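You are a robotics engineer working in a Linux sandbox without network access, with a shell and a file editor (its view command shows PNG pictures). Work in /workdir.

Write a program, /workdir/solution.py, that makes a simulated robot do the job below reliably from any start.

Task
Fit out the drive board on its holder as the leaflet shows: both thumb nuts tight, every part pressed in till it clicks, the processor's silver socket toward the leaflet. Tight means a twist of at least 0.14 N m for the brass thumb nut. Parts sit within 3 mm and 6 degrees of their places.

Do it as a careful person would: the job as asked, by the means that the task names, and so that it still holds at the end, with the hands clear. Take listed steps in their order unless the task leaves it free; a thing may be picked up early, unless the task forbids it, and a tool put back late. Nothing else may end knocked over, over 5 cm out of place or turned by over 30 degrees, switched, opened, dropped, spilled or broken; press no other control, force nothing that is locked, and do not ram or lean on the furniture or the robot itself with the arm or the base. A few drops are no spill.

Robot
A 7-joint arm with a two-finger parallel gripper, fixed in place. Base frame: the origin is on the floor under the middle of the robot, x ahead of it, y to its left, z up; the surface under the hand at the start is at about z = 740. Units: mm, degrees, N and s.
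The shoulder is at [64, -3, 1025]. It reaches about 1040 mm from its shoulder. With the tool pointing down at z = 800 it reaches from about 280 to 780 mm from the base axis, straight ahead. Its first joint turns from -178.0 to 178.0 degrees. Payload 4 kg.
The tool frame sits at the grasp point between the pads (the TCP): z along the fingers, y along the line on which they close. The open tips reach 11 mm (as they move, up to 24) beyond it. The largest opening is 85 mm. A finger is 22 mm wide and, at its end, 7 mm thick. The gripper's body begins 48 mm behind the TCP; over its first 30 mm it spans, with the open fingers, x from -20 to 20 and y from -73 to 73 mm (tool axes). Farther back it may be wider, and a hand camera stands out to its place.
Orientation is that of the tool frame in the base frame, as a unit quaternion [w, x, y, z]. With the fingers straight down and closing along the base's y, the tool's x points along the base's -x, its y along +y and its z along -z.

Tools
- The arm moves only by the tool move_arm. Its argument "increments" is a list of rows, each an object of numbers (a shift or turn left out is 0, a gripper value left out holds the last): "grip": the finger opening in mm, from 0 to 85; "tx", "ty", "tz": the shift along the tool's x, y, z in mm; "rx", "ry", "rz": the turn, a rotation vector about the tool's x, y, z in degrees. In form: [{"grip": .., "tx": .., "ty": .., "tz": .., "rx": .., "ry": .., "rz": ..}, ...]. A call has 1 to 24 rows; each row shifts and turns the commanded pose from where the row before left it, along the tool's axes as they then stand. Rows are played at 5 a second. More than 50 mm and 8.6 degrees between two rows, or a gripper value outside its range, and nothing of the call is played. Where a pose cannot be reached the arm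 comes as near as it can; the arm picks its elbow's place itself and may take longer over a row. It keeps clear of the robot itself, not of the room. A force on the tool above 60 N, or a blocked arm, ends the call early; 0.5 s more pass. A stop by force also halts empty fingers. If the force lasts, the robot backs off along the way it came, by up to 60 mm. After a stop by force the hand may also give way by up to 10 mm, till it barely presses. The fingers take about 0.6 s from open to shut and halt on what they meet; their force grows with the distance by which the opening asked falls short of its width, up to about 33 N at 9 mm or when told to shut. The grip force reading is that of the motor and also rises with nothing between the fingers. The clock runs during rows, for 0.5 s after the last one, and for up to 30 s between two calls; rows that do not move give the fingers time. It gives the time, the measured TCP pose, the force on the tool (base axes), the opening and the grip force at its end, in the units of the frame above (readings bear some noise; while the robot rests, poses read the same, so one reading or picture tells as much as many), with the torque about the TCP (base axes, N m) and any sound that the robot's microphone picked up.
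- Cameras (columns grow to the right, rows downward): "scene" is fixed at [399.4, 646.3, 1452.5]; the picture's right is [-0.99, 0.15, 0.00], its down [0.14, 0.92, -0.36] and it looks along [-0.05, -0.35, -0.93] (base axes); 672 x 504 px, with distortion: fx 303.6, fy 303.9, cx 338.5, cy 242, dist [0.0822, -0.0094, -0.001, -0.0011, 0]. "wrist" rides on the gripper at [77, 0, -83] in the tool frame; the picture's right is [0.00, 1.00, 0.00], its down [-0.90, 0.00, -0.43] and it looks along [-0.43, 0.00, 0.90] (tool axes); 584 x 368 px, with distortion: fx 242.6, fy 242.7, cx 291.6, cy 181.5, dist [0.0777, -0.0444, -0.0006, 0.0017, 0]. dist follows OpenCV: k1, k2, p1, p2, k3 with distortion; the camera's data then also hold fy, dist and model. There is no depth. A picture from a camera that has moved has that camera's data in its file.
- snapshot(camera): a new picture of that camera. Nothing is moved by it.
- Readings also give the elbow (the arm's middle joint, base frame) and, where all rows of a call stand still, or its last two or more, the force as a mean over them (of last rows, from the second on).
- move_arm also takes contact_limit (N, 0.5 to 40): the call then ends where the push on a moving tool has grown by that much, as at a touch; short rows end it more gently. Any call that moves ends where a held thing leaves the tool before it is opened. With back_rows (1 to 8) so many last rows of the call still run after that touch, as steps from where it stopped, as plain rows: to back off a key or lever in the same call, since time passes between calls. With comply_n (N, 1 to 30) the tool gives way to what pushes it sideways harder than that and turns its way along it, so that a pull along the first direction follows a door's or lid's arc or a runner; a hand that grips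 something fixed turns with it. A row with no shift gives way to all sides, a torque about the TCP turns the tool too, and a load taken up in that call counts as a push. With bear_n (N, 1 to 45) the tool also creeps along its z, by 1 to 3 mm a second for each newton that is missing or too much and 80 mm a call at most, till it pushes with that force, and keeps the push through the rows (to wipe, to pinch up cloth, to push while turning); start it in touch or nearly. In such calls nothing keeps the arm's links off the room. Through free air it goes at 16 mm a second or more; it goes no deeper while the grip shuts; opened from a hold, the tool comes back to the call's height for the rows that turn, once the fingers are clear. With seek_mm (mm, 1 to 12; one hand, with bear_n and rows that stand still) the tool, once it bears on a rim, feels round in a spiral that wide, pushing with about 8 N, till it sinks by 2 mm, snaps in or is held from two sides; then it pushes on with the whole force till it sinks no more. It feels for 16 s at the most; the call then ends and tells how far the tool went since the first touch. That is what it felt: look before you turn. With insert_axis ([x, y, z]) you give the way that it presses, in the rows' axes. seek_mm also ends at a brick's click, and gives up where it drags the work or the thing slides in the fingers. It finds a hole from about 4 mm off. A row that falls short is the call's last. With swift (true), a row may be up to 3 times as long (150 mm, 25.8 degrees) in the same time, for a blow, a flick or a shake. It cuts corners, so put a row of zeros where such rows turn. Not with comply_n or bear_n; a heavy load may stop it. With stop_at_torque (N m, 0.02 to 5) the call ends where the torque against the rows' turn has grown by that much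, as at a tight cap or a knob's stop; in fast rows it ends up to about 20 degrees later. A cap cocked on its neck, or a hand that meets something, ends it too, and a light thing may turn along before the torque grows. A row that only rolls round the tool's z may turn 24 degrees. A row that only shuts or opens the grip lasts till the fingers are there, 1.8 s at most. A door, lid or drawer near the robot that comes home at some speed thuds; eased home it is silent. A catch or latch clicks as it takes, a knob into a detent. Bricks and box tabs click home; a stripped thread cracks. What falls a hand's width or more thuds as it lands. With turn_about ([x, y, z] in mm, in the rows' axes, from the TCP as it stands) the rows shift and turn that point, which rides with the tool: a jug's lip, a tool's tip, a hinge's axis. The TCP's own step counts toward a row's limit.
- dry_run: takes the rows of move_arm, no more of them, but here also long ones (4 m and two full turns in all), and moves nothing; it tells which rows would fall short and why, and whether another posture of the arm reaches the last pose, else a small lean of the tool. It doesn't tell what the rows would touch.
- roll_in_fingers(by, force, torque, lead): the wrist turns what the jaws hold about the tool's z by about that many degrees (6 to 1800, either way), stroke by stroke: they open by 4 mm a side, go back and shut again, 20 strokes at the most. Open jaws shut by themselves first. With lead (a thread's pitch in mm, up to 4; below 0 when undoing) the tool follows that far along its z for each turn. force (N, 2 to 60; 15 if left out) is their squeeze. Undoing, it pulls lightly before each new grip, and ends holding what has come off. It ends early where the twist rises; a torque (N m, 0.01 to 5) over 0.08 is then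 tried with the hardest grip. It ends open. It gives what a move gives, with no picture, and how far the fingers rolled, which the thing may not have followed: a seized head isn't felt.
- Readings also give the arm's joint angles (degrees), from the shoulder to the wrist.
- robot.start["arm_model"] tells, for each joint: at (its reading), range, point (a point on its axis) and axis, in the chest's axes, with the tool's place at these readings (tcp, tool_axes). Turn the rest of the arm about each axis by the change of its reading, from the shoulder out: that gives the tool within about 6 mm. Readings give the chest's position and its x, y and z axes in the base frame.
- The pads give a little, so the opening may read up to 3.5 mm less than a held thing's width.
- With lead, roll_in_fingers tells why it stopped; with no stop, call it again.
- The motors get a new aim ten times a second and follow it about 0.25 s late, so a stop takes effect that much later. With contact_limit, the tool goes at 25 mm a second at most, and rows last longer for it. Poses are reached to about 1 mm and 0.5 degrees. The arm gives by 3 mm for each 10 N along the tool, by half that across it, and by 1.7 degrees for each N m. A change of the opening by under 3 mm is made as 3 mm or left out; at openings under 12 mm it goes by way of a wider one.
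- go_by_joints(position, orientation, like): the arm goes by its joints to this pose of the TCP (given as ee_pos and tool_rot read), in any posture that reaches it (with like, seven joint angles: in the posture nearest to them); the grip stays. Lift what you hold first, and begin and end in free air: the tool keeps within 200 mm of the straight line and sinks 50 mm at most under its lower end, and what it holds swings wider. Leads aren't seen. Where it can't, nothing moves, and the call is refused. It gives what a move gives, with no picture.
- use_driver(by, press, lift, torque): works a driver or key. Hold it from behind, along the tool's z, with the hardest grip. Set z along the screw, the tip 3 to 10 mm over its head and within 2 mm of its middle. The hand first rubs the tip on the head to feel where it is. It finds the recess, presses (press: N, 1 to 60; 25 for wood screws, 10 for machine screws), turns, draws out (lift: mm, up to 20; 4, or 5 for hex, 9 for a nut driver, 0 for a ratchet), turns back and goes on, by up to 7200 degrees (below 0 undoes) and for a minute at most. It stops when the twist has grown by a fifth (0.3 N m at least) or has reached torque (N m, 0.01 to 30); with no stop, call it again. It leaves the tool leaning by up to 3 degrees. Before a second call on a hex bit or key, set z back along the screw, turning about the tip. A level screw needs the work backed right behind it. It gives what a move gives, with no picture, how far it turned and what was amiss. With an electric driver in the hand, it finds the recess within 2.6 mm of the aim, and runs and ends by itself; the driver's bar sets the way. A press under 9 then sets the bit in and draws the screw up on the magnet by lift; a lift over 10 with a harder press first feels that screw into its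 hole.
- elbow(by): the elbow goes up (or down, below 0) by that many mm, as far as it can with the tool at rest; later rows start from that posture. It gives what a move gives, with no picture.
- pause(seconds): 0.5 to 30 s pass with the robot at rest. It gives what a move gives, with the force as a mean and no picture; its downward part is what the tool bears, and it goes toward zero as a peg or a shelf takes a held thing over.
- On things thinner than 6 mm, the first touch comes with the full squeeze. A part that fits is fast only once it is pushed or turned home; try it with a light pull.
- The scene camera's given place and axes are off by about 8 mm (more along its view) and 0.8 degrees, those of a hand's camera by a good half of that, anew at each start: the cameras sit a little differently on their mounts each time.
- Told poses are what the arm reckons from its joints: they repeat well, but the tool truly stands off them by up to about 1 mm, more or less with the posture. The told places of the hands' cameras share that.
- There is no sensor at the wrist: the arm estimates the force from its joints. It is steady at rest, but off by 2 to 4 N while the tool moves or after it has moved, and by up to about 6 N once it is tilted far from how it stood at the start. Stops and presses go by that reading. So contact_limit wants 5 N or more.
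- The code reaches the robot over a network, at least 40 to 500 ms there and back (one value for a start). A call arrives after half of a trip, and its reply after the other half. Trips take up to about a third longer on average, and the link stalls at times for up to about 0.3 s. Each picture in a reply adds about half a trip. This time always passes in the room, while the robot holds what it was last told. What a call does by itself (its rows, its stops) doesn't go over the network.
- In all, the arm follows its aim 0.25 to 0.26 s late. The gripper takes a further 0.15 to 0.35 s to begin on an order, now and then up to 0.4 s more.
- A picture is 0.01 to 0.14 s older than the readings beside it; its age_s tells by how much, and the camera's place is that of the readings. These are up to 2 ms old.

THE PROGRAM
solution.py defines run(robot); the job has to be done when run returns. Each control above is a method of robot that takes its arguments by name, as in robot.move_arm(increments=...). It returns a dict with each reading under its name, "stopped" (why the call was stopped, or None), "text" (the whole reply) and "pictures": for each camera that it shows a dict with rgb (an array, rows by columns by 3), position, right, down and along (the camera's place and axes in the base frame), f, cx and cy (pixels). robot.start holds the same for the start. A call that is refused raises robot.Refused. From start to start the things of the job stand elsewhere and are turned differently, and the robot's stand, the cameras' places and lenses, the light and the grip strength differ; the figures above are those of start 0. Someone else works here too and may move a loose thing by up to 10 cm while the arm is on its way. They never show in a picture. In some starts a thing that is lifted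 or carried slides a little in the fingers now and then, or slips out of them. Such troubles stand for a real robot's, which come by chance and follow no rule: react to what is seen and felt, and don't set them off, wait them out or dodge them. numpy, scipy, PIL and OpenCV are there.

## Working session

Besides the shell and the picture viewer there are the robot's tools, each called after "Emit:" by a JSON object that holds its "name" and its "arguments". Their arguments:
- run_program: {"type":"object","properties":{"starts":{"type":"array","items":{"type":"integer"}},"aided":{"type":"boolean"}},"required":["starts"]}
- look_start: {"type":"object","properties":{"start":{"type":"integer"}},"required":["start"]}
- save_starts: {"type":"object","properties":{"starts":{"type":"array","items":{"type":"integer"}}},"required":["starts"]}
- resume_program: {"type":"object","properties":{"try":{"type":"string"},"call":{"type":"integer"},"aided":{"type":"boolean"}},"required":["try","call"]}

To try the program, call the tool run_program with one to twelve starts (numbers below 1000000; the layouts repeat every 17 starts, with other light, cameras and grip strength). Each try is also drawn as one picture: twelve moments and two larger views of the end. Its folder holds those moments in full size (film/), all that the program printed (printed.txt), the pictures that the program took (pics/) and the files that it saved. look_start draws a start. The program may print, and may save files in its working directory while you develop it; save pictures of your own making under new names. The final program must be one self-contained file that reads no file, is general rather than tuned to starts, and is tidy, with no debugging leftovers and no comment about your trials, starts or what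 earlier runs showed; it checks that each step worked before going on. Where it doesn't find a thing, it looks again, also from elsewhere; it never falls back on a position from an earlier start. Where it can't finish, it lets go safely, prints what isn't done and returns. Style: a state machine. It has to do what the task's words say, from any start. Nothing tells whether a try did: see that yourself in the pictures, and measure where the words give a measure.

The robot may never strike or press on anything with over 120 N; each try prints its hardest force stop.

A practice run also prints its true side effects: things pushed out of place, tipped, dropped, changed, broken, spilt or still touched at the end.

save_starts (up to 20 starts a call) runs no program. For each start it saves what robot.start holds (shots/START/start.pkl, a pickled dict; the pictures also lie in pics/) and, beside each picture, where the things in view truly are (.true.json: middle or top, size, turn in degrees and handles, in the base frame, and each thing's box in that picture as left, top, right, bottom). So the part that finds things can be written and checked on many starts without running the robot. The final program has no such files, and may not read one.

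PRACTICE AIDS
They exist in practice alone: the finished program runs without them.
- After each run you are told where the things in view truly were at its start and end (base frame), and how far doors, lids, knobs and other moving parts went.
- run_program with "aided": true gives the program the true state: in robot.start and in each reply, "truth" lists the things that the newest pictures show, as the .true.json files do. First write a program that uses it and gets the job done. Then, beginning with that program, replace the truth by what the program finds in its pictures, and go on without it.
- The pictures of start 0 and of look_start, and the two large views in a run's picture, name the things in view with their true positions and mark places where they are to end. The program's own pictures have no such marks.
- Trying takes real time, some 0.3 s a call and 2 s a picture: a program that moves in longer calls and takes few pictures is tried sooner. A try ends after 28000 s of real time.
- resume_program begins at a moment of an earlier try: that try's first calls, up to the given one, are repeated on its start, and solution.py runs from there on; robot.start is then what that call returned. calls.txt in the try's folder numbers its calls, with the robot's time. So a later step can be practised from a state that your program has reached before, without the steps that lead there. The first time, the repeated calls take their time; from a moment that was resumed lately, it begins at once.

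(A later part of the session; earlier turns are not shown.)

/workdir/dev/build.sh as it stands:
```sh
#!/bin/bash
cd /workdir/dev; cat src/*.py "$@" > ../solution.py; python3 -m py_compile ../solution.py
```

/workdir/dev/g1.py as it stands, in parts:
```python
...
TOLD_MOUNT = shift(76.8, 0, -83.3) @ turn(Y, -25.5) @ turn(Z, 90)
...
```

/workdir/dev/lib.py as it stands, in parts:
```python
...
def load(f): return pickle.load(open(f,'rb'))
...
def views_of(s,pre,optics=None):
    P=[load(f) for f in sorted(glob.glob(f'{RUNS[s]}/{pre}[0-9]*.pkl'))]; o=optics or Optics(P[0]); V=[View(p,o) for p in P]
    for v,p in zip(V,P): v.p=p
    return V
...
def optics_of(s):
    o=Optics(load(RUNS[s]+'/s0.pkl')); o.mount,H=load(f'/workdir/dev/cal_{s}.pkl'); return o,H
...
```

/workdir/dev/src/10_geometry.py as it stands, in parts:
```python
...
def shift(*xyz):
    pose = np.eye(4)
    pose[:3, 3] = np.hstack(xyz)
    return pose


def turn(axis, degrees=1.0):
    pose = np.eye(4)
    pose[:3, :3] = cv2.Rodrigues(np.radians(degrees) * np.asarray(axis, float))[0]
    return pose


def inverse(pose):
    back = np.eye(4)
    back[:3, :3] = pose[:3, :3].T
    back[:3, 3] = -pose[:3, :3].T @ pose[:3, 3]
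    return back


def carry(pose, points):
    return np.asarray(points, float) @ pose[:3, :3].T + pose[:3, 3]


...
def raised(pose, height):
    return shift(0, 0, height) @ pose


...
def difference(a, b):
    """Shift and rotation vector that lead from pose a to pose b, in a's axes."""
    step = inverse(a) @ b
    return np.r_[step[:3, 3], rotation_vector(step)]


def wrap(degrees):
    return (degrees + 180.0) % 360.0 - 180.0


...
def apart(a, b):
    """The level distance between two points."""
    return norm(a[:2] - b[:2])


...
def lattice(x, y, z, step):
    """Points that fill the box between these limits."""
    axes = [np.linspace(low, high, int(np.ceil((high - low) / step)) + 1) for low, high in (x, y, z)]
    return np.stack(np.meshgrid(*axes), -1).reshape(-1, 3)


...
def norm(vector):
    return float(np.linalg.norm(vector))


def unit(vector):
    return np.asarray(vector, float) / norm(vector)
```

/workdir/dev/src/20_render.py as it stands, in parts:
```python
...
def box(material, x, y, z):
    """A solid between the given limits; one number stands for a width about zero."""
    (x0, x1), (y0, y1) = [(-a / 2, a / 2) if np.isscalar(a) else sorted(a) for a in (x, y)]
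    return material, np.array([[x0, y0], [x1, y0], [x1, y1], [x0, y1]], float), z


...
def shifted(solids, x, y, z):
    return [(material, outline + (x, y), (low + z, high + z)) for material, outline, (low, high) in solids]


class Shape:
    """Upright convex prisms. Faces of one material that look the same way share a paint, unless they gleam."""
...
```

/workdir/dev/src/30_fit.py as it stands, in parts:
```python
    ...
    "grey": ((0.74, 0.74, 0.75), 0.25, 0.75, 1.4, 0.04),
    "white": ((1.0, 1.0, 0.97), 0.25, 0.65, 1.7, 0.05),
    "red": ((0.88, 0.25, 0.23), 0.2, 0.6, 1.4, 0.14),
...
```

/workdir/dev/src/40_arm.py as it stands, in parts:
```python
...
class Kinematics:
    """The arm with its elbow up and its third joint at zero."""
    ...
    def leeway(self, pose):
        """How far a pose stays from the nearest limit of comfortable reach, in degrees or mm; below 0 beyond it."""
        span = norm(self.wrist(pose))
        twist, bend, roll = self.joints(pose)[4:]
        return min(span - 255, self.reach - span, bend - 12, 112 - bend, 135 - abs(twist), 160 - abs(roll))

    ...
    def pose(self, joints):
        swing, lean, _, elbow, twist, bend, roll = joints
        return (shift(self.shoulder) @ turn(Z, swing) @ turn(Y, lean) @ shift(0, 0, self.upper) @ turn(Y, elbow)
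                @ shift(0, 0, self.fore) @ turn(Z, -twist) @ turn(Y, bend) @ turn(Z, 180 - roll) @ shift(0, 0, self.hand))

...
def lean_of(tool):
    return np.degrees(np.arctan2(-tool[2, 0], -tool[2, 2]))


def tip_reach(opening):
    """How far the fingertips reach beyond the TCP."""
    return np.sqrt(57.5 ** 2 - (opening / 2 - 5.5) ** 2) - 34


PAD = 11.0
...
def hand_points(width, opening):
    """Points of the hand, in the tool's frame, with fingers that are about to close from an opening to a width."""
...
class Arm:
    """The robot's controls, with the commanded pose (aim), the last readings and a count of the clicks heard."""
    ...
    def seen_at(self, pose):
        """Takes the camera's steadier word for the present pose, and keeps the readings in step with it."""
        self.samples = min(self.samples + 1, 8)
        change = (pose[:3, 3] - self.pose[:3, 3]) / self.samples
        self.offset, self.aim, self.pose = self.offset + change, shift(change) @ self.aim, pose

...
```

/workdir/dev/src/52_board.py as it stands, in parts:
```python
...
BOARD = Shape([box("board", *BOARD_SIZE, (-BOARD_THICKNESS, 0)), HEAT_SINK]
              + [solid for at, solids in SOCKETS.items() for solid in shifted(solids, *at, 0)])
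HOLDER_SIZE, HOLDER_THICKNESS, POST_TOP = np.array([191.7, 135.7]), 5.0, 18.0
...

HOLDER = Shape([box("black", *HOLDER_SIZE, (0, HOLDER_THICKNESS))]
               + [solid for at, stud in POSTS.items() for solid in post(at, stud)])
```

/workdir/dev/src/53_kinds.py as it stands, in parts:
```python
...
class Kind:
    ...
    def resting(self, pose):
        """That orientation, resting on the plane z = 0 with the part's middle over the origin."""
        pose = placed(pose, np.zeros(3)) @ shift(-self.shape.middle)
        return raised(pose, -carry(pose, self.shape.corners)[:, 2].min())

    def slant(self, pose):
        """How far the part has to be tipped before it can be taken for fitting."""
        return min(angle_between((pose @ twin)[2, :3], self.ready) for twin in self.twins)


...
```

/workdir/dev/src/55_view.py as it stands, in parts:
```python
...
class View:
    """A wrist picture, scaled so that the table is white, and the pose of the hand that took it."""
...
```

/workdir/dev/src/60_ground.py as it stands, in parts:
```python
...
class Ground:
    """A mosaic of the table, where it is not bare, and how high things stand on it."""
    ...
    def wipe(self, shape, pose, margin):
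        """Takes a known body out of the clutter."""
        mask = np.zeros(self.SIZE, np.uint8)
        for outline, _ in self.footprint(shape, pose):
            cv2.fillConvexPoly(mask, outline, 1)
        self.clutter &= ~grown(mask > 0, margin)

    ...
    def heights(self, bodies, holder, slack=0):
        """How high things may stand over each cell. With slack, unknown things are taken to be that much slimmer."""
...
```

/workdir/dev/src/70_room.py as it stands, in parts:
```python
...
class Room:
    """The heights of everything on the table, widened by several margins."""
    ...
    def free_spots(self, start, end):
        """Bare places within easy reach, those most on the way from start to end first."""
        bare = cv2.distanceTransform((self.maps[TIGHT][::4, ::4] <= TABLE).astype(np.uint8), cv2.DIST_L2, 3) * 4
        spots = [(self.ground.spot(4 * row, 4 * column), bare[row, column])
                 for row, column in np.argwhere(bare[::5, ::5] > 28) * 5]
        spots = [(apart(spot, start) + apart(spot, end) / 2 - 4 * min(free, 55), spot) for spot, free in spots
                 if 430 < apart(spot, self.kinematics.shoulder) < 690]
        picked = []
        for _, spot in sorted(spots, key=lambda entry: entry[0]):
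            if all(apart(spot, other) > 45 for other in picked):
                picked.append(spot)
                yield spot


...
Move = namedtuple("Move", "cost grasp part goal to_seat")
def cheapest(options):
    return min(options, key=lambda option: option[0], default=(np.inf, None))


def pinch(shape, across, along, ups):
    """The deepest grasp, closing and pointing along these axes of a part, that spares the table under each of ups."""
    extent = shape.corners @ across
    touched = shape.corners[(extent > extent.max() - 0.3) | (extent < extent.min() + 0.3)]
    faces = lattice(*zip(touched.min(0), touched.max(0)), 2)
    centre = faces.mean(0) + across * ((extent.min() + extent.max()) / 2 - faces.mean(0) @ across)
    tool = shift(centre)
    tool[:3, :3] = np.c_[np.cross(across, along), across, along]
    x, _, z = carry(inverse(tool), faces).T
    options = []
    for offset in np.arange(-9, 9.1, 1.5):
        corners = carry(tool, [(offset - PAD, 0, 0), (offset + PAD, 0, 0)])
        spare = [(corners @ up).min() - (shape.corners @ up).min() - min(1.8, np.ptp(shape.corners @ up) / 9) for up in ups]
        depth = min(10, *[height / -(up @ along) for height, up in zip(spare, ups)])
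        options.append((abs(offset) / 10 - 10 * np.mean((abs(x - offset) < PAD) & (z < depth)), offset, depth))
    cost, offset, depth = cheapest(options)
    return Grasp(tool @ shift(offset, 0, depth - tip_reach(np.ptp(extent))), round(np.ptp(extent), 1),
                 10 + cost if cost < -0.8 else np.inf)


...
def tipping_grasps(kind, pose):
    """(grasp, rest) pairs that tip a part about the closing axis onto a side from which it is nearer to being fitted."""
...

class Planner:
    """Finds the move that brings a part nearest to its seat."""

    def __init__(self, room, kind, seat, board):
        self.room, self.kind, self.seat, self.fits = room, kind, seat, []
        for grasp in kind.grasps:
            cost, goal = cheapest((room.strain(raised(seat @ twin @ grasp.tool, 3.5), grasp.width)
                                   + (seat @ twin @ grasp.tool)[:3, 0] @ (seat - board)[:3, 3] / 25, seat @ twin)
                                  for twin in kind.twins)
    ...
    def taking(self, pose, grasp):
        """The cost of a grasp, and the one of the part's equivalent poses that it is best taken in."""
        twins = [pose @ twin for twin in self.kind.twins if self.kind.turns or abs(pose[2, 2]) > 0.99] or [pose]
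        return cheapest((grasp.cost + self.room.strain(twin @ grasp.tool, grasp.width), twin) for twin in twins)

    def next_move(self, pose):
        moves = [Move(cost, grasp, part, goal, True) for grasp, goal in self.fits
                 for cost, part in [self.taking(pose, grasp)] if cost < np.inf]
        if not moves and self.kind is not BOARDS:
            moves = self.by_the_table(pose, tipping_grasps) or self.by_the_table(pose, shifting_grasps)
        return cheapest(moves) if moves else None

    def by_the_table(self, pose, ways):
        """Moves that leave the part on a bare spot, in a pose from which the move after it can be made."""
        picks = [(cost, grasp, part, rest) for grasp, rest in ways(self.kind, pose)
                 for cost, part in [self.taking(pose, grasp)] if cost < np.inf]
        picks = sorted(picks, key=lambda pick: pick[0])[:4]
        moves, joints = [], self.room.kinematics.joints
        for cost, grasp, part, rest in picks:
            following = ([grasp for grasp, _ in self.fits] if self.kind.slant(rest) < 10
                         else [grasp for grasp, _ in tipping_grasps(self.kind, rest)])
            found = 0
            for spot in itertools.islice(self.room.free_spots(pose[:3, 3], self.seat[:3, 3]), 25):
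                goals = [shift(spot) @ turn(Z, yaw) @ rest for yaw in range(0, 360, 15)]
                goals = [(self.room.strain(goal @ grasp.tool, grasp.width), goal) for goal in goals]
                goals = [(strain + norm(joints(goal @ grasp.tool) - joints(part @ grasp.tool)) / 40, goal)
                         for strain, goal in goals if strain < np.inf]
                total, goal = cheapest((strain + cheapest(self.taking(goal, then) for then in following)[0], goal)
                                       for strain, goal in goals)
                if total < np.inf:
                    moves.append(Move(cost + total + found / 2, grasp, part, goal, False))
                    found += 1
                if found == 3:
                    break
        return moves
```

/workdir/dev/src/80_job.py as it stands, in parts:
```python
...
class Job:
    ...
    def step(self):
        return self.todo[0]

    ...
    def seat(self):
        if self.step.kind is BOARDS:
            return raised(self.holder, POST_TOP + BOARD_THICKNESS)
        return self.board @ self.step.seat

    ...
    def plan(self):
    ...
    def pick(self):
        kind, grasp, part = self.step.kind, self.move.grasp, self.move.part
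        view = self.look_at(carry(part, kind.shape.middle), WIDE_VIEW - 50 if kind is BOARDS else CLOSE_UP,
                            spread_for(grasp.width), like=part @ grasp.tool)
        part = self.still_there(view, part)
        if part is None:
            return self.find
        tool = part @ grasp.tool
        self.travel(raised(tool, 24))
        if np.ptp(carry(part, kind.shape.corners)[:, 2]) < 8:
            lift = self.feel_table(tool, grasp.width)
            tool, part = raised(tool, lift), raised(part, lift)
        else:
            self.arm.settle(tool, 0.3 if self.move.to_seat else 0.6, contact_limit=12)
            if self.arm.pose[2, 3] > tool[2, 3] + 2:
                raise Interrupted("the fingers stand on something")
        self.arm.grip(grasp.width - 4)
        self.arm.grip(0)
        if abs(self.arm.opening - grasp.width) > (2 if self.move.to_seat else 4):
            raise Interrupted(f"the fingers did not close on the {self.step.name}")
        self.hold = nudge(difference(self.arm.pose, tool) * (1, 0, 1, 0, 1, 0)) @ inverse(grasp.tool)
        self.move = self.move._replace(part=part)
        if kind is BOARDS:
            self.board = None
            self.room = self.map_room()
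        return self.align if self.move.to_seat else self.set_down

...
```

```bash
cd /workdir/dev; python3 - <<'E'
p='/workdir/dev/src/52_board.py'; s=open(p).read()
s=s.replace('''HOLDER = Shape([box("black", *HOLDER_SIZE, (0, HOLDER_THICKNESS))]
''','''FUSE_REST = shifted([box("stone", 30, 36, (0, 8.5)), box("rubber", 3, 16, (8.5, 8.52))], 75.2, 120.2, 0)
HOLDER = Shape([box("black", *HOLDER_SIZE, (0, HOLDER_THICKNESS))] + FUSE_REST
''')
open(p,'w').write(s)
p='/workdir/dev/src/30_fit.py'; s=open(p).read()
s=s.replace('''    "white": (''','''    "stone": ((0.7, 0.7, 0.71), 0.25, 0.7, 1.3, 0.04),
    "white": (''')
open(p,'w').write(s)
E
cat > w6.py <<'E'
from lib import *
T=load('targets.pkl'); start=load('/workdir/shots/0/start.pkl'); K=Kinematics(start)
s=6; o,H=optics_of(s); g=Ground(); TT=[t for t in T if t[0]==s]; b=raised(TT[0][5],1.6); C=views_of(s,'c',o)
for v in views_of(s,'s',o)+views_of(s,'h',o)[:4]: g.add(v,[(HOLDER,H)])
g.wipe(HOLDER,H,4); g.wipe(BOARD,b,6)
B=raised(H,19.6); k=RED_DRIVER; pose=[t for t in TT if 'red' in t[2]][0][6]; pose=shift(*carry(pose,k.shape.middle)[:2],740)@k.resting(pose); g.wipe(k.shape,pose,5)
room=Room(K,g,g.heights([(HOLDER,H),(BOARD,B)],H)); P=Planner(room,k,B@STEPS[4].seat,H); m=P.next_move(pose); pose=m.goal; print(pose)
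for gr,rest in tipping_grasps(k,pose):
    print(gr.cost,lean_of(pose@gr.tool),lean_of(rest@gr.tool),P.taking(pose,gr)[0],rest[2])
E
python3 w6.py
```

```text
[[  0.18   0.63  -0.76 623.61]
 [  0.14  -0.78  -0.61 -57.1 ]
 [ -0.97   0.    -0.22 748.45]
 [  0.     0.     0.     1.  ]]
8.818518518518518 -59.99999999999999 43.00000000000001 inf [0.  0.  1.  6.4]
8.077777777777778 -66.45 36.550000000000004 inf [0.  0.  1.  6.4]
7.187037037037037 43.0 -60.00000000000001 7.276648978307359 [0.  0.  1.  6.4]
6.966666666666667 36.54999999999999 -66.45000000000002 6.966666666666667 [0.  0.  1.  6.4]
```

```bash
cd /workdir/dev; cat >> w6.py <<'E'
gr,rest=list(tipping_grasps(k,pose))[2]
for spot in itertools.islice(room.free_spots(pose[:3,3],B[:3,3]),6):
    G=[shift(spot)@turn(Z,y)@rest@gr.tool for y in range(0,360,30)]
    print(spot,[(round(K.leeway(t)),round(room.gap(t,hand_points(20.3,29.3),1))) for t in G])
print(len(list(room.free_spots(pose[:3,3],B[:3,3]))), [round(f[0].cost) for f in P.fits])
print([(round(m.cost),m.to_seat) for m in P.by_the_table(pose,tipping_grasps)])
E
python3 w6.py | tail -8
```

```text
[620. -60. 740.] [(-130, -154), (-94, -127), (-9, 0), (18, -1), (-2, -1), (-13, 0), (-34, 2), (-19, -10), (8, -27), (19, -45), (-49, -25), (-114, -127)]
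[680. -60. 740.] [(-189, -188), (-153, -168), (-67, -28), (26, 2), (9, -1), (-18, 2), (-35, 2), (-10, -2), (17, -34), (9, -36), (-104, -55), (-172, -168)]
[560. -60. 740.] [(-71, -118), (-35, -34), (9, -1), (9, -9), (-12, -5), (-3, -2), (-31, 2), (-11, -10), (0, -27), (13, -36), (-8, -27), (-57, -33)]
[ 680. -120.  740.] [(-195, -188), (-149, -168), (-54, -28), (27, 2), (5, 2), (-20, -3), (-26, 2), (-3, -55), (22, -72), (-22, -72), (-128, -60), (-188, -168)]
[500. -60. 740.] [(-21, -2), (-6, 0), (7, -7), (1, 1), (-17, 0), (-22, -7), (-61, -9), (-1, 2), (-8, 2), (5, -45), (6, -27), (-19, -10)]
[700. 100. 740.] [(-213, -199), (-201, -179), (-138, -70), (-28, -2), (24, 1), (-2, -7), (-29, -15), (-17, -7), (10, 1), (27, 1), (-77, -69), (-170, -179)]
55 [2, 5, 5, 10, 8, 2, 5, 5, 10, 8]
[(14, False), (14, False), (14, False)]
```

```bash
cd /workdir/dev; python3 - <<'E'
p='/workdir/dev/src/70_room.py'; s=open(p).read()
a=s.index("def pinch("); b=s.index("class Planner:")
s=s[:a]+'''def pinches(shape, across, along, ups, cost):
    """Grasps that close and point along these axes of a part, and spare the table under it with each of ups upward.

    The less of the part's faces lies between the pads, the more a grasp costs."""
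    extent = shape.corners @ across
    touched = shape.corners[(extent > extent.max() - 0.3) | (extent < extent.min() + 0.3)]
    faces = lattice(*zip(touched.min(0), touched.max(0)), 2)
    tool = shift(faces.mean(0) + across * ((extent.min() + extent.max()) / 2 - faces.mean(0) @ across))
    tool[:3, :3] = np.c_[np.cross(across, along), across, along]
    x, _, z = carry(inverse(tool), faces).T
    floors = [(shape.corners @ up).min() + min(1.8, np.ptp(shape.corners @ up) / 9) for up in ups]
    for offset, lift in itertools.product(np.arange(-9, 9.1, 1.5), (0, 5)):
        corners = carry(tool, [(offset - PAD, 0, 0), (offset + PAD, 0, 0)])
        depth = min(10, *[((corners @ up).min() - floor - lift) / -(up @ along) for up, floor in zip(ups, floors)])
        overlap = np.mean((abs(x - offset) < PAD) & (z < depth))
        if overlap > 0.12:
            yield Grasp(tool @ shift(offset, 0, depth - tip_reach(np.ptp(extent))), round(np.ptp(extent), 1),
                        cost + 14 * (1 - np.sqrt(overlap)) + abs(offset) / 8 + lift / 5)


def level_axes(pose):
    """The part's axes that lie about level, made quite level, with how much closing along each counts against a plan."""
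    up = pose[2, :3]
    return [(side * unit(axis - up * (axis @ up)), cost) for axis, cost in ((X, 0), (Y, 0), (Z, 8)) for side in (1, -1)
            if abs(axis @ up) < 0.3]


def shifting_grasps(kind, pose):
    """(grasp, rest) pairs that carry a part as it lies. One that is hemmed in may have to be taken askew."""
    up, rest = pose[2, :3], kind.resting(pose)
    axes = level_axes(pose)
    axes += [(carry(turn(up, angle), axes[0][0]), 14 + abs(wrap(4 * angle)) / 30) for angle in range(0, 360, 15) if angle % 90]
    for (across, cost), lean in itertools.product(axes, (0, -10, 10, -20, 20, -30, 30, -40, 40)):
        for grasp in pinches(kind.shape, across, carry(turn(across, -lean), -up), [up], cost + abs(lean) / 4):
            yield grasp, rest


def tipping_grasps(kind, pose):
    """(grasp, rest) pairs that tip a part about the closing axis onto a side from which it is nearer to being fitted."""
    up = pose[2, :3]
    rests = {tuple(np.round((rest @ twin)[2, :3], 2) + 0): kind.resting(rest @ twin)
             for rest in kind.rests for twin in kind.twins if kind.slant(rest) < kind.slant(pose) - 30}
    for rest, (across, cost) in itertools.product(rests.values(), level_axes(pose)):
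        angle = np.degrees(np.arctan2(np.cross(up, rest[2, :3]) @ across, up @ rest[2, :3]))
        if abs(rest[2, :3] @ across) < 0.05 and abs(angle) < 108:
            camera_low = min(44, abs(angle) / 2)
            lean = camera_low if angle < 0 else camera_low - angle
            grasps = pinches(kind.shape, across, carry(turn(across, -lean), -up), [up, rest[2, :3]], cost + kind.slant(rest) / 5)
            yield from [(grasp, rest) for grasp in sorted(grasps, key=lambda grasp: grasp.cost)[:1]]


'''+s[b:]
a=s.index("    def next_move(")
s=s[:a]+'''    def next_move(self, pose):
        move = cheapest(Move(cost, grasp, part, goal, True) for grasp, goal in self.fits
                        for cost, part in [self.taking(pose, grasp)])
        if move[0] == np.inf and self.kind is not BOARDS:
            picks = self.picks(pose, tipping_grasps) or self.picks(pose, shifting_grasps)
            move = cheapest(move for pick in picks for move in self.by_the_table(*pick))
        return move if move[0] < np.inf else None

    def picks(self, pose, ways):
        """The few best of these ways to take the part."""
        picks = {}
        for grasp, rest in sorted(ways(self.kind, pose), key=lambda way: way[0].cost):
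            key = tuple(np.round(grasp.tool[:3, :3].ravel(), 2) + 0)
            if key not in picks and len(picks) < 5:
                cost, part = self.taking(pose, grasp)
                if cost < np.inf:
                    picks[key] = cost, grasp, part, rest
        return list(picks.values())

    def by_the_table(self, cost, grasp, part, rest):
        """Moves that leave the part on a bare spot, in a pose from which the move after it can be made."""
        following = [then for then, _ in (self.fits if self.kind.slant(rest) < 10 else tipping_grasps(self.kind, rest))]
        moves, joints = [], self.room.kinematics.joints
        for spot in self.room.free_spots(part[:3, 3], self.seat[:3, 3]):
            goals = [shift(spot) @ turn(Z, yaw) @ rest for yaw in range(0, 360, 12)]
            goals = [(self.room.strain(goal @ grasp.tool, grasp.width), goal) for goal in goals]
            total, goal = cheapest((strain + norm(joints(goal @ grasp.tool) - joints(part @ grasp.tool)) / 40
                                    + cheapest(self.taking(goal, then) for then in following)[0], goal)
                                   for strain, goal in goals if strain < np.inf)
            if total < np.inf:
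                moves.append(Move(cost + total + len(moves) / 2, grasp, part, goal, False))
            if len(moves) == 4:
                break
        return moves


'''
s=s.replace("if 430 < apart(spot, self.kinematics.shoulder) < 690]","if 400 < apart(spot, self.kinematics.shoulder) < 700]")
open(p,'w').write(s)
p='/workdir/dev/src/80_job.py'; s=open(p).read()
s=s.replace('''        if abs(self.arm.opening - grasp.width) > (2 if self.move.to_seat else 4):''','''        if not -(2 if self.move.to_seat else 0.6 * grasp.width) < self.arm.opening - grasp.width < 2.5:''')
open(p,'w').write(s)
E
cat > sum3.py <<'E'
import sys
for l in sys.stdin:
    s=l.split()[0]; import re
    print(s,[p.strip() for p in l.split('|') if 'NONE' in p or ')s' in p or p.count('put')>2 or 'Error' in p or re.search(r'c[2-9]\d.*put|c[3-9]\d| \d\ds',p)])
E
export OMP_NUM_THREADS=1; (python3 w3.py 0 1 2 3 4 5 6 7 8  > o1.txt 2>&1 &  python3 w3.py 9 10 11 12 13 14 15 16 > o2.txt 2>&1; wait); cat o1.txt o2.txt | python3 sum3.py
```

```text
0 []
1 ['red:put(c29 w24 l-10>-10) put(c14 w20 l44>-59) FIT(c2 w10 l-0>-0) 1s', 'bloc:put(c30 w22 l30>30) put(c9 w21 l44>-46) FIT(c-1 w12 l-0>-0) 1s']
2 ['knob:put(c8 w18 l-20>-20) FIT(c-2 w19 l-0>-0) 11s']
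3 ['pur:put(c20 w24 l-10>-10) put(c13 w20 l44>-59) FIT(c2 w10 l-0>-0) 1s']
4 ['bloc:put(c25 w22 l20>20) put(c9 w21 l-46>44) FIT(c-0 w12 l-0>-0) 1s']
5 []
6 []
7 []
8 ['red:put(c28 w24 l-10>-10) put(c14 w20 l44>-59) FIT(c2 w10 l-0>-0) 1s']
9 ['knob:put(c6 w18 l-20>-20) FIT(c-2 w19 l-0>-0) 11s']
10 []
11 []
12 []
13 ['bloc:put(c26 w22 l-30>-30) put(c9 w21 l44>-46) FIT(c-1 w12 l-0>-0) 1s']
14 []
15 []
16 ['whi:put(c20 w24 l-10>-10) put(c12 w20 l44>-59) FIT(c2 w10 l-0>-0) 1s']
```

```bash
cd /workdir/dev; ls ../runs/025_start14/pics | head -8; cat ../runs/025_start14/pics/$(ls ../runs/025_start14/pics | grep json | sed -n 4p) | head -c 700; echo; head -5 ../runs/025_start14/calls.txt; df -h /workdir | tail -1; du -sh ../runs
cat > h1.py <<'E'


# ---- development hooks ----
import pickle, sys, time
np.set_printoptions(suppress=True, precision=2, linewidth=170)
LOG = []; DEV = dict(t=0, truth=None, calls=0)
def _wrap(cls, name, after=None, before=None):
    old = getattr(cls, name)
    def new(self, *a, **k):
        if before: before(self, *a, **k)
        r = old(self, *a, **k)
        if after: after(self, r, *a, **k)
        return r
    new.__name__ = name
    setattr(cls, name, new)
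def _take(arm, r, reply):
    DEV['t'] = reply['t']
    if reply.get('heard'): print('   heard', reply['heard'], reply['t'])
_wrap(Arm, 'take', _take)
_KEY = {'board': 'drive board', 'thumb nut': 'nut', 'fuse': 'yellow fuse', 'red driver': 'red motor', 'purple driver': 'purple motor', 'white driver': 'white motor', 'terminal block': 'terminal', 'relay': 'orange relay'}
def _true(job, pose):
    k = job.step.kind; c = carry(pose, k.shape.middle)
    T = [t for t in DEV['truth'] or [] if _KEY.get(k.name, k.name) in t['name']]
    if not T: return ''
    t = min(T, key=lambda t: norm(t['centre'] - c))
    return f"err {c - t['centre']} yaw {t['yaw']} tilt {t['tilt']}"
def _look(job):
    r = job.robot.snapshot(camera='wrist'); p = r['pictures']['wrist']; DEV['truth'] = r.get('truth')
    view = View(p, job.optics); job.arm.seen_at(view.hand)
    f = sys._getframe(1); names = []
    while f and len(names) < 4: names.append(f.f_code.co_name); f = f.f_back
    name = [n for n in names if n not in ('look_at', 'new', 'note')][0]
    cv2.imwrite('v%03d.png' % len(LOG), p['rgb'][:, :, ::-1])
    LOG.append(dict(name=name, step=len(job.done), pic={k: v for k, v in p.items() if k != 'rgb'}, hold=job.hold, part=job.part, board=job.board, holder=job.holder, opening=job.arm.opening,
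                    truth=DEV['truth'], mount=job.optics.mount, t=r['t'], goal=job.move.goal if job.move else None, taken=job.move.part if job.move else None))
    pickle.dump(LOG, open('log.pkl', 'wb'))
    return view
Job.look = _look
def _state(name):
    _wrap(Job, name, before=lambda job: print(f"[{DEV['t']:.0f} v{len(LOG)}] {name} {job.step.name if job.todo else ''}", flush=True))
for _n in 'survey measure_holder recover finish'.split(): _state(_n)
_wrap(Job, 'measure_holder', lambda job, r: print('   holder', job.holder[:3, 3] if job.holder is not None else None, job.optics.mount[:3, 3] - TOLD_MOUNT[:3, 3]))
_rec = recognise
def recognise(view, bodies, spot, kind, rivals):
    t0 = time.process_time(); m = _rec(view, bodies, spot, kind, rivals)
    print(f"   v{len(LOG)-1} want {kind.name} at {spot[:2]}:", (m.kind.name, round(m.flaw, 2), 'up', m.pose[2, :3]) if m else None, len(rivals), '%.1fs' % (time.process_time() - t0))
    return m
def _plan(job, r):
    m = job.move; a, b = m.part @ m.grasp.tool, m.goal @ m.grasp.tool
    print(f"[{DEV['t']:.0f}] plan {job.step.name}: {'FIT' if m.to_seat else 'put'} c{m.cost:.0f} w{m.grasp.width} lean {lean_of(a):.0f}>{lean_of(b):.0f} from {m.part[:2,3]} to {m.goal[:2,3]}", flush=True)
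_wrap(Job, 'plan', _plan)
_jd = judge
def judge(*a):
    r = _jd(*a); DEV['flaw'] = r[0].flaw if r else None; return r
_lb = locate_board
def locate_board(*a, **k):
    r = _lb(*a, **k); DEV['share'] = r[1]; DEV['bd'] = difference(a[1], r[0]); return r
_wrap(Job, 'still_there', lambda job, r, view, part: print(f"   v{len(LOG)-1} refit", None if r is None else (difference(part, r), _true(job, r)), 'flaw', round(DEV.get('flaw') or 0, 2)))
_wrap(Job, 'feel_table', lambda job, r, *a: print('   table', round(r, 2)))
_wrap(Job, 'pick', lambda job, r: job.hold is not None and print('   gripped', job.arm.opening, difference(inverse(job.move.grasp.tool), job.hold)))
_wrap(Job, 'align', lambda job, r: print(f"   v{len(LOG)-1} align share {DEV['share']:.2f}", DEV['bd'], job.arm.opening, _true(job, job.arm.pose @ job.hold) if job.hold is not None else ''))
def _rise(arm, r, height, **k):
    job = DEV['job']; who = sys._getframe(2).f_code.co_name
    if who in ('insert', 'push', 'lay_board', 'tighten') and height < 0:
        ref = (arm.pose @ job.hold)[:3, 3] - job.move.goal[:3, 3] if job.hold is not None else arm.pose[:3, 3] - job.move.goal[:3, 3] - Z * (job.step.kind.shape.high[2] + tip_reach(0))
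        print(f"   {who} at {ref} F {arm.force} w {arm.opening}")
_wrap(Arm, 'rise', _rise)
_wrap(Arm, 'roll', lambda arm, r, *a: print('   roll', r, arm.pose[:3, 3]))
_wrap(Job, 'run', before=lambda job: DEV.update(job=job), after=lambda job, r: print('end t', DEV['t'], 'cpu', round(time.process_time())))
E
./build.sh h1.py
```

```text
000_scene.json
000_scene.png
000_wrist.json
000_wrist.png
005_wrist.json
005_wrist.png
007_wrist.json
007_wrist.png
{"position": [420.2, 429.8, 1070.0], "right": [0.765, -0.644, -0.0], "down": [-0.617, -0.7329, 0.2869], "along": [-0.1847, -0.2194, -0.958], "f": 242.6, "cx": 291.6, "cy": 181.5, "fy": 242.7, "dist": [0.0777, -0.0444, -0.0006, 0.0017, 0], "model": "radial", "age_s": 0.048}
1 5.4 s move_arm
2 10.5 s move_arm
3 10.7 s snapshot
4 13.3 s move_arm
5 13.5 s snapshot
/dev/vda        252G  2.3G   79G   3% /
873M	../runs
```

Emit:
{"name": "run_program", "arguments": {"starts": [2,5], "aided": true}}

```text
start 2: the program crashed; ended at 13 s after 3 calls; force stops 0; side effects: none; picture: runs/026_start2/film.png
truly, at the start (base frame, mm): green drive board middle [533.0, 477.0, 754.0], turned 106.0 degrees; brass thumb nut middle [504.0, 206.0, 747.0], turned -150.0 degrees; brass thumb nut middle [647.0, 382.0, 747.0], turned -108.0 degrees; blue processor module middle [542.0, 44.0, 747.0], turned 89.0 degrees; red motor driver middle [715.0, 171.0, 747.0], turned 86.0 degrees; purple motor driver middle [749.0, 12.0, 747.0], turned -121.0 degrees; white motor driver middle [506.0, 282.0, 747.0], turned -129.0 degrees; orange relay middle [418.0, 16.0, 748.0], turned -49.0 degrees; round buzzer middle [390.0, 207.0, 749.0], turned -133.0 degrees; yellow fuse middle [607.0, -90.0, 742.0], turned 59.0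 degrees; green terminal block middle [589.0, -35.0, 746.0], turned 101.0 degrees; green terminal block middle [762.0, 206.0, 746.0], turned 147.0 degrees; grey speed knob middle [796.0, 354.0, 748.0], turned -119.0 degrees; small gripper middle [565.0, -155.0, 801.0], turned -90.0 degrees; wooden gripper stand middle [565.0, -155.0, 786.0], turned -90.0 degrees; grey fuse stand middle [740.0, 120.0, 744.0], turned -90.0 degrees
truly, at the end (base frame, mm): green drive board middle [533.0, 477.0, 754.0], turned 106.0 degrees; brass thumb nut middle [504.0, 206.0, 747.0], turned -150.0 degrees; brass thumb nut middle [647.0, 382.0, 747.0], turned -108.0 degrees; blue processor module middle [542.0, 44.0, 747.0], turned 89.0 degrees; red motor driver middle [715.0, 171.0, 747.0], turned 86.0 degrees; purple motor driver middle [749.0, 12.0, 747.0], turned -121.0 degrees; white motor driver middle [506.0, 282.0, 747.0], turned -129.0 degrees; orange relay middle [418.0, 16.0, 748.0], turned -49.0 degrees; round buzzer middle [390.0, 207.0, 749.0], turned -133.0 degrees; yellow fuse middle [607.0, -90.0, 742.0], turned 59.0 degrees; green terminal block middle [589.0, -35.0, 746.0], turned 101.0 degrees; green terminal block middle [762.0, 206.0, 746.0], turned 147.0 degrees; grey speed knob middle [796.0, 354.0, 748.0], turned -119.0 degrees
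[8 v0] survey board
Traceback (most recent call last):
  File "solution.py", line 1847, in run
    Job(robot).run()
    ~~~~~~~~~~~~~~^^
  File "solution.py", line 1858, in new
    r = old(self, *a, **k)
  File "solution.py", line 1440, in run
    state = state()
  File "solution.py", line 1858, in new
    r = old(self, *a, **k)
  File "solution.py", line 1521, in survey
    self.look_over_table()
    ~~~~~~~~~~~~~~~~~~~~^^
  File "solution.py", line 1506, in look_over_table
    self.surveyed.append(self.look_at(spot, SURVEY_VIEW))
                         ~~~~~~~~~~~~^^^^^^^^^^^^^^^^^^^
  File "solution.py", line 1495, in look_at
    return self.look()
           ~~~~~~~~~^^
  File "solution.py", line 1882, in _look
    truth=DEV['truth'], mount=job.optics.mount, t=r['t'], goal=job.move.goal if job.move else None, taken=job.move.part if job.move else None))
                                                  ~^^^^^
KeyError: 't'

start 5: the program crashed; ended at 16 s after 4 calls; force stops 0; side effects: none; picture: runs/026_start5/film.png
truly, at the start (base frame, mm): green drive board middle [752.0, 486.0, 754.0], turned 30.0 degrees; brass thumb nut middle [462.0, 184.0, 747.0], turned 46.0 degrees; brass thumb nut middle [550.0, 116.0, 747.0], turned -68.0 degrees; blue processor module middle [475.0, 128.0, 747.0], turned -20.0 degrees; red motor driver middle [720.0, 248.0, 747.0], turned 178.0 degrees; purple motor driver middle [646.0, 11.0, 747.0], turned 152.0 degrees; white motor driver middle [514.0, 379.0, 747.0], turned 166.0 degrees; orange relay middle [519.0, 243.0, 748.0], turned 46.0 degrees; round buzzer middle [524.0, 66.0, 749.0], turned 73.0 degrees; yellow fuse middle [744.0, -34.0, 742.0], turned -166.0 degrees; green terminal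 block middle [745.0, 111.0, 746.0], turned 100.0 degrees; green terminal block middle [595.0, 66.0, 746.0], turned 34.0 degrees; grey speed knob middle [684.0, 74.0, 748.0], turned -32.0 degrees; small gripper middle [565.0, -105.0, 801.0], turned -90.0 degrees; wrist servo middle [554.0, -195.0, 772.0], turned -90.0 degrees; wooden gripper stand middle [565.0, -105.0, 786.0], turned -90.0 degrees
truly, at the end (base frame, mm): green drive board middle [752.0, 486.0, 754.0], turned 30.0 degrees; brass thumb nut middle [462.0, 184.0, 747.0], turned 46.0 degrees; brass thumb nut middle [550.0, 116.0, 747.0], turned -68.0 degrees; blue processor module middle [475.0, 128.0, 747.0], turned -20.0 degrees; red motor driver middle [720.0, 248.0, 747.0], turned 178.0 degrees; purple motor driver middle [646.0, 11.0, 747.0], turned 152.0 degrees; white motor driver middle [514.0, 379.0, 747.0], turned 166.0 degrees; orange relay middle [519.0, 243.0, 748.0], turned 46.0 degrees; round buzzer middle [524.0, 66.0, 749.0], turned 73.0 degrees; yellow fuse middle [744.0, -34.0, 742.0], turned -166.0 degrees; green terminal block middle [745.0, 111.0, 746.0], turned 100.0 degrees; green terminal block middle [595.0, 66.0, 746.0], turned 34.0 degrees; grey speed knob middle [684.0, 74.0, 748.0], turned -32.0 degrees
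[8 v0] survey board
Traceback (most recent call last):
  File "solution.py", line 1847, in run
    Job(robot).run()
    ~~~~~~~~~~~~~~^^
  File "solution.py", line 1858, in new
    r = old(self, *a, **k)
  File "solution.py", line 1440, in run
    state = state()
  File "solution.py", line 1858, in new
    r = old(self, *a, **k)
  File "solution.py", line 1521, in survey
    self.look_over_table()
    ~~~~~~~~~~~~~~~~~~~~^^
  File "solution.py", line 1506, in look_over_table
    self.surveyed.append(self.look_at(spot, SURVEY_VIEW))
                         ~~~~~~~~~~~~^^^^^^^^^^^^^^^^^^^
  File "solution.py", line 1495, in look_at
    return self.look()
           ~~~~~~~~~^^
  File "solution.py", line 1882, in _look
    truth=DEV['truth'], mount=job.optics.mount, t=r['t'], goal=job.move.goal if job.move else None, taken=job.move.part if job.move else None))
                                                  ~^^^^^
KeyError: 't'
```

```bash
cd /workdir/dev; python3 - <<'E'
s=open('h1.py').read()
s=s.replace("t=r['t'], goal","t=DEV['t'], goal")
s=s.replace("LOG = [];","""import builtins, traceback
_F = open('dbg.txt', 'w')
def print(*a, **k):
    builtins.print(*a, file=_F, flush=True)
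    if str(a[0]).startswith(('Not done', 'All steps', 'Giving')): builtins.print(*a)
LOG = [];""")
s+='''_run = run
def run(robot):
    try: _run(robot)
    except Exception:
        print(traceback.format_exc()[-1500:]); builtins.print('CRASH')
'''
open('h1.py','w').write(s)
E
./build.sh h1.py
```

```text
(no output)
```

Emit:
{"name": "run_program", "arguments": {"starts": [2], "aided": true}}

```text
start 2: the program ran to its end; ended at 251 s after 145 calls; force stops 0; side effects: none; picture: runs/027_start2/film.png
truly, at the start (base frame, mm): green drive board middle [533.0, 477.0, 754.0], turned 106.0 degrees; brass thumb nut middle [504.0, 206.0, 747.0], turned -150.0 degrees; brass thumb nut middle [647.0, 382.0, 747.0], turned -108.0 degrees; blue processor module middle [542.0, 44.0, 747.0], turned 89.0 degrees; red motor driver middle [715.0, 171.0, 747.0], turned 86.0 degrees; purple motor driver middle [749.0, 12.0, 747.0], turned -121.0 degrees; white motor driver middle [506.0, 282.0, 747.0], turned -129.0 degrees; orange relay middle [418.0, 16.0, 748.0], turned -49.0 degrees; round buzzer middle [390.0, 207.0, 749.0], turned -133.0 degrees; yellow fuse middle [607.0, -90.0, 742.0], turned 59.0 degrees; green terminal block middle [589.0, -35.0, 746.0], turned 101.0 degrees; green terminal block middle [762.0, 206.0, 746.0], turned 147.0 degrees; grey speed knob middle [796.0, 354.0, 748.0], turned -119.0 degrees; small gripper middle [565.0, -155.0, 801.0], turned -90.0 degrees; wooden gripper stand middle [565.0, -155.0, 786.0], turned -90.0 degrees; grey fuse stand middle [740.0, 120.0, 744.0], turned -90.0 degrees
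truly, at the end (base frame, mm): green drive board middle [619.0, 196.0, 772.0], turned -90.0 degrees; brass thumb nut middle [504.0, 206.0, 747.0], turned -150.0 degrees; brass thumb nut middle [513.0, 272.0, 747.0], turned 101.0 degrees; blue processor module middle [542.0, 44.0, 747.0], turned 89.0 degrees; red motor driver middle [715.0, 171.0, 747.0], turned 86.0 degrees; purple motor driver middle [749.0, 12.0, 747.0], turned -121.0 degrees; white motor driver middle [493.0, 287.0, 747.0], turned -124.0 degrees; orange relay middle [418.0, 16.0, 748.0], turned -49.0 degrees; round buzzer middle [390.0, 207.0, 749.0], turned -133.0 degrees; yellow fuse middle [607.0, -90.0, 742.0], turned 59.0 degrees; green terminal block middle [589.0, -35.0, 746.0], turned 101.0 degrees; green terminal block middle [762.0, 206.0, 746.0], turned 147.0 degrees; grey speed knob middle [796.0, 354.0, 748.0], turned -119.0 degrees
truly, parts that move: flat brown box lid flap turns from 90 (shut) to 0 (open) degrees: 0 at the start, 0 to 0 on the way, 0 at the end
Giving up: the first thumb nut does not get tight
Not done: first thumb nut, second thumb nut, processor, red driver, purple driver, white driver, buzzer, relay, fuse, first terminal block, second terminal block, knob
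```

```bash
cut -c1-200 /workdir/runs/027_start2/dbg.txt | head -120
```

```text
[8 v0] survey board
[43 v9] measure_holder board
   holder [620.13 194.69 739.86] [-7.36  1.02  6.25]
[109] plan board: FIT c7 w30 lean -0>-0 from [533.46 476.  ] to [620.13 194.69]
   v22 refit (array([-0.12,  0.18, -0.08, -0.08, -0.09, -0.  ]), 'err [ 0.31 -1.2  -0.78] yaw 106.0 tilt 0') flaw 0
   gripped 29.9 [-0.07 -0.   -0.09 -0.    0.09 -0.  ]
   v23 align share 0.83 [ 0.87 -0.23  0.45  0.12  0.17  0.1 ] 29.9 err [ 0.47 -0.95  0.18] yaw -90.0 tilt 0
   insert at [-0.68  0.6   7.82] F [-1.   0.7 -1.1] w 29.9
   lay_board at [0.37 0.55 0.11] F [-2.3  0.7  6.4] w 29.9
Fitted: board
   v25 want thumb nut at [647.1  381.04]: ('thumb nut', np.float64(0.09), 'up', array([0., 0., 1.])) 2 4.5s
[149] plan first thumb nut: FIT c-4 w21 lean -0>-0 from [646.96 380.94] to [568.58 271.  ]
   v26 refit (array([0.32, 0.45, 0.  , 0.  , 0.  , 0.  ]), 'err [ 0.27 -0.61  0.03] yaw -108.0 tilt 0') flaw 0.08
   gripped 21.2 [0.14 0.   0.12 0.   0.   0.  ]
   v27 align share 0.69 [-0.02 -0.1  -0.35  0.01  0.    0.05] 21.2 err [ 1.   -0.53 -0.34] yaw -168.0 tilt 0
   insert at [ 0.54 -0.2   6.7 ] F [-0.3  0.3  0. ] w 21.2
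   tighten at [ 0.84 -0.4   5.6 ] F [-0.8 -0.2  2.9] w 21.2
   roll (100.0, False) [566.93 274.81 795.36]
   roll (0.0, False) [568.33 271.31 793.76]
   roll (0.0, False) [566.93 270.41 793.96]
   roll (0.0, False) [566.73 270.61 793.96]
   roll (0.0, False) [566.83 270.41 793.96]
   roll (0.0, False) [566.63 270.51 793.86]
   roll (0.0, False) [566.53 270.51 793.76]
   roll (0.0, False) [567.13 270.41 793.96]
Giving up: the first thumb nut does not get tight
[245 v28] finish first thumb nut
Not done: first thumb nut, second thumb nut, processor, red driver, purple driver, white driver, buzzer, relay, fuse, first terminal block, second terminal block, knob
end t 250.6 cpu 13
```

```bash
cd /workdir/runs/027_start2; ls film; grep -n "roll" calls.txt | head -3; sed -n 95,106p calls.txt; python3 - <<'E'
import cv2,numpy as np
a=[cv2.imread(f'v0{i}.png')[:300,92:492] for i in (26,27)]
cv2.imwrite('/workdir/dev/a.png',cv2.resize(np.hstack(a),None,fx=1.6,fy=1.6))
E
```

```text
00_0s.png
01_25s.png
02_40s.png
03_65s.png
04_81s.png
05_102s.png
06_115s.png
07_138s.png
08_156s.png
09_197s.png
10_220s.png
11_251s.png
96:96 197.2 s roll_in_fingers
102:102 205.1 s roll_in_fingers
108:108 211.2 s roll_in_fingers
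95 177.1 s move_arm
96 197.2 s roll_in_fingers
97 199.8 s move_arm
98 200.6 s move_arm
99 201.4 s move_arm
100 202.2 s move_arm
101 203.0 s move_arm
102 205.1 s roll_in_fingers
103 205.9 s move_arm
104 206.7 s move_arm
105 207.5 s move_arm
106 208.3 s move_arm
```

View /workdir/runs/027_start2/film.png

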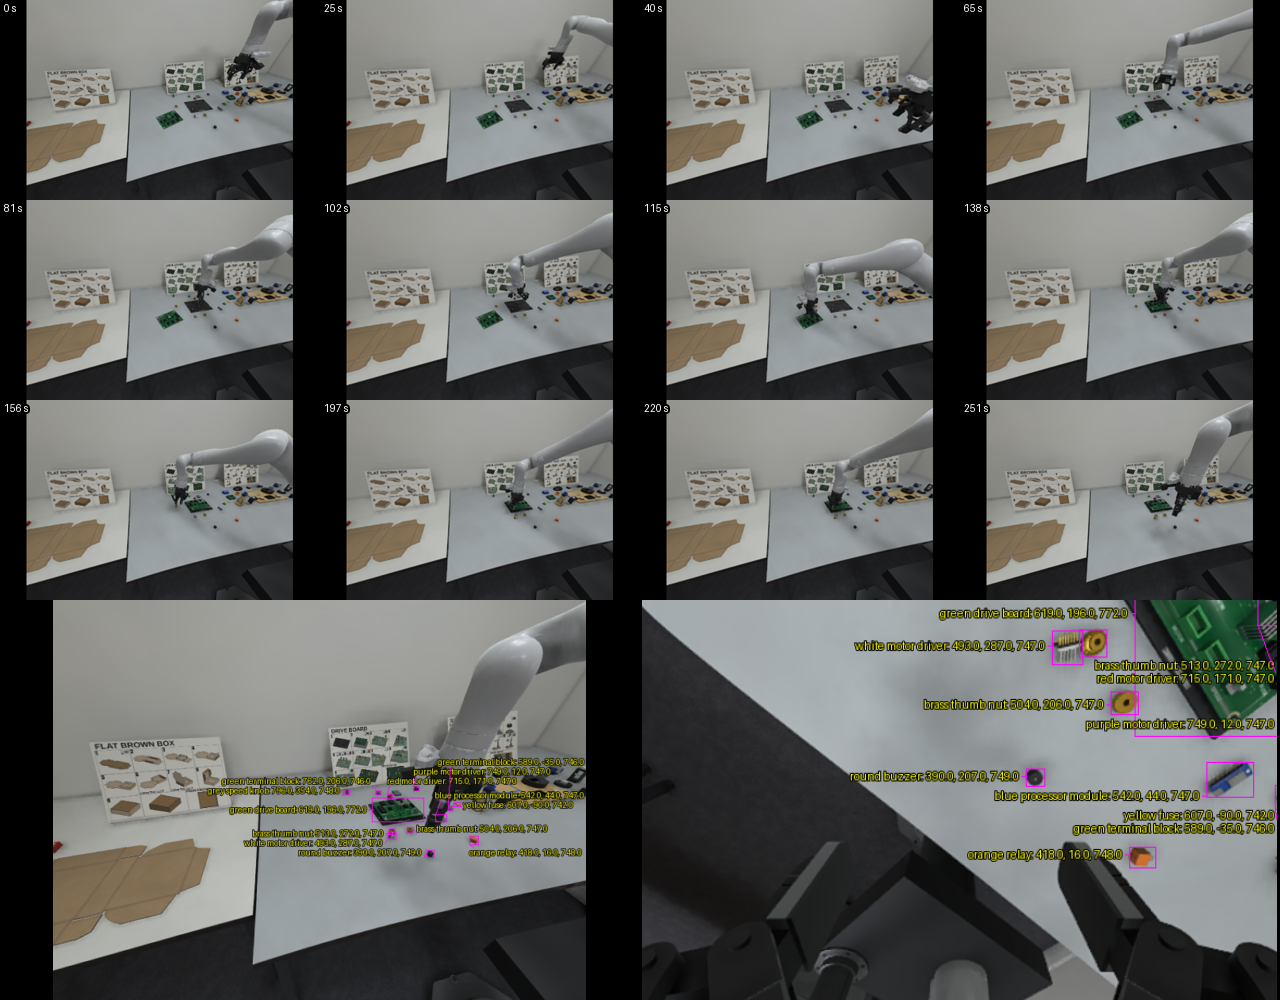

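```bash
cd /workdir/dev; cat > x3.py <<'E'


def run(robot):
    a=Arm(robot) if 'arm_model' in robot.start else None
    def snap(n):
        r=robot.snapshot(camera='wrist'); cv2.imwrite(n+'.png',r['pictures']['wrist']['rgb'][:,:,::-1]); print([(t['centre'],t['yaw'],t['tilt']) for t in r['truth'] if 'nut' in t['name']])
    def say(r): print({k:v for k,v in r.items() if k in ('t','ee_pos','force','torque','gripper_width','stopped','heard','fingers rolled','strokes')})
    say(robot.start); snap('a')
    say(robot.roll_in_fingers(by=720, force=15, torque=0.2, lead=0.8)); snap('b')
E
./build.sh x3.py
```

```text
(no output)
```

Emit:
{"name": "resume_program", "arguments": {"try": "027_start2", "call": 95, "aided": true}}

```text
start 2: the program ran to its end; ended at 197 s after 3 calls; force stops 0; side effects: none; picture: runs/028_start2/film.png
truly, at the start (base frame, mm): green drive board middle [533.0, 477.0, 754.0], turned 106.0 degrees; brass thumb nut middle [504.0, 206.0, 747.0], turned -150.0 degrees; brass thumb nut middle [647.0, 382.0, 747.0], turned -108.0 degrees; blue processor module middle [542.0, 44.0, 747.0], turned 89.0 degrees; red motor driver middle [715.0, 171.0, 747.0], turned 86.0 degrees; purple motor driver middle [749.0, 12.0, 747.0], turned -121.0 degrees; white motor driver middle [506.0, 282.0, 747.0], turned -129.0 degrees; orange relay middle [418.0, 16.0, 748.0], turned -49.0 degrees; round buzzer middle [390.0, 207.0, 749.0], turned -133.0 degrees; yellow fuse middle [607.0, -90.0, 742.0], turned 59.0 degrees; green terminal block middle [589.0, -35.0, 746.0], turned 101.0 degrees; green terminal block middle [762.0, 206.0, 746.0], turned 147.0 degrees; grey speed knob middle [796.0, 354.0, 748.0], turned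 -119.0 degrees; small gripper middle [565.0, -155.0, 801.0], turned -90.0 degrees; wooden gripper stand middle [565.0, -155.0, 786.0], turned -90.0 degrees; grey fuse stand middle [740.0, 120.0, 744.0], turned -90.0 degrees
truly, at the end (base frame, mm): green drive board middle [619.0, 196.0, 772.0], turned -90.0 degrees; brass thumb nut middle [504.0, 206.0, 747.0], turned -150.0 degrees; brass thumb nut middle [528.0, 260.0, 751.0], turned 74.0 degrees; blue processor module middle [542.0, 44.0, 747.0], turned 89.0 degrees; red motor driver middle [715.0, 171.0, 747.0], turned 86.0 degrees; purple motor driver middle [749.0, 12.0, 747.0], turned -121.0 degrees; white motor driver middle [506.0, 282.0, 747.0], turned -129.0 degrees; orange relay middle [418.0, 16.0, 748.0], turned -49.0 degrees; round buzzer middle [390.0, 207.0, 749.0], turned -133.0 degrees; yellow fuse middle [607.0, -90.0, 742.0], turned 59.0 degrees; green terminal block middle [589.0, -35.0, 746.0], turned 101.0 degrees; green terminal block middle [762.0, 206.0, 746.0], turned 147.0 degrees; grey speed knob middle [796.0, 354.0, 748.0], turned -119.0 degrees; grey fuse stand middle [740.0, 120.0, 744.0], turned -90.0 degrees; board leaflet middle [929.0, 195.0, 873.0], turned -90.0 degrees; small gripper middle [565.0, -155.0, 801.0], turned -90.0 degrees
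truly, parts that move: flat brown box lid flap turns from 90 (shut) to 0 (open) degrees: 0 at the start, 0 to 0 on the way, 0 at the end
{'stopped': None, 't': 177.1, 'ee_pos': [568.4, 271.3, 791.8], 'force': [2.4, 1.0, -2.6], 'torque': [-0.44, -0.15, 0.05], 'gripper_width': 21.2}
[([504.0, 206.0, 747.0], -150.0, 0), ([569.0, 271.0, 771.0], -168.0, 0)]
{'stopped': 'the grip shut on nothing', 't': 196.9, 'ee_pos': [565.8, 273.0, 795.0], 'force': [-0.6, -0.3, 0.2], 'torque': [-0.2, -0.18, 0.09], 'gripper_width': 0.0, 'fingers rolled': 100.0, 'strokes': 2}
[([504.0, 206.0, 747.0], -150.0, 0), ([528.0, 260.0, 751.0], 74.0, 90)]
```

```bash
cd /workdir/dev; cat > x3.py <<'E'


def run(robot):
    def snap(n):
        r=robot.snapshot(camera='wrist'); cv2.imwrite(n+'.png',r['pictures']['wrist']['rgb'][:,:,::-1]); print([(t['centre'],t['yaw'],t['tilt']) for t in r['truth'] if 'nut' in t['name']][-1])
    def say(r): print([v for k,v in r.items() if k in ('t','ee_pos','tool_rot','force','gripper_width','stopped','heard','fingers rolled','strokes','joint angles')], r['text'].split('\n')[-1][-60:])
    say(robot.start)
    for i,by in enumerate((30,60,90,120,240)):
        say(robot.roll_in_fingers(by=by, force=15, torque=0.2, lead=0.8)); snap('b%d'%i)
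E
./build.sh x3.py
```

```text
(no output)
```

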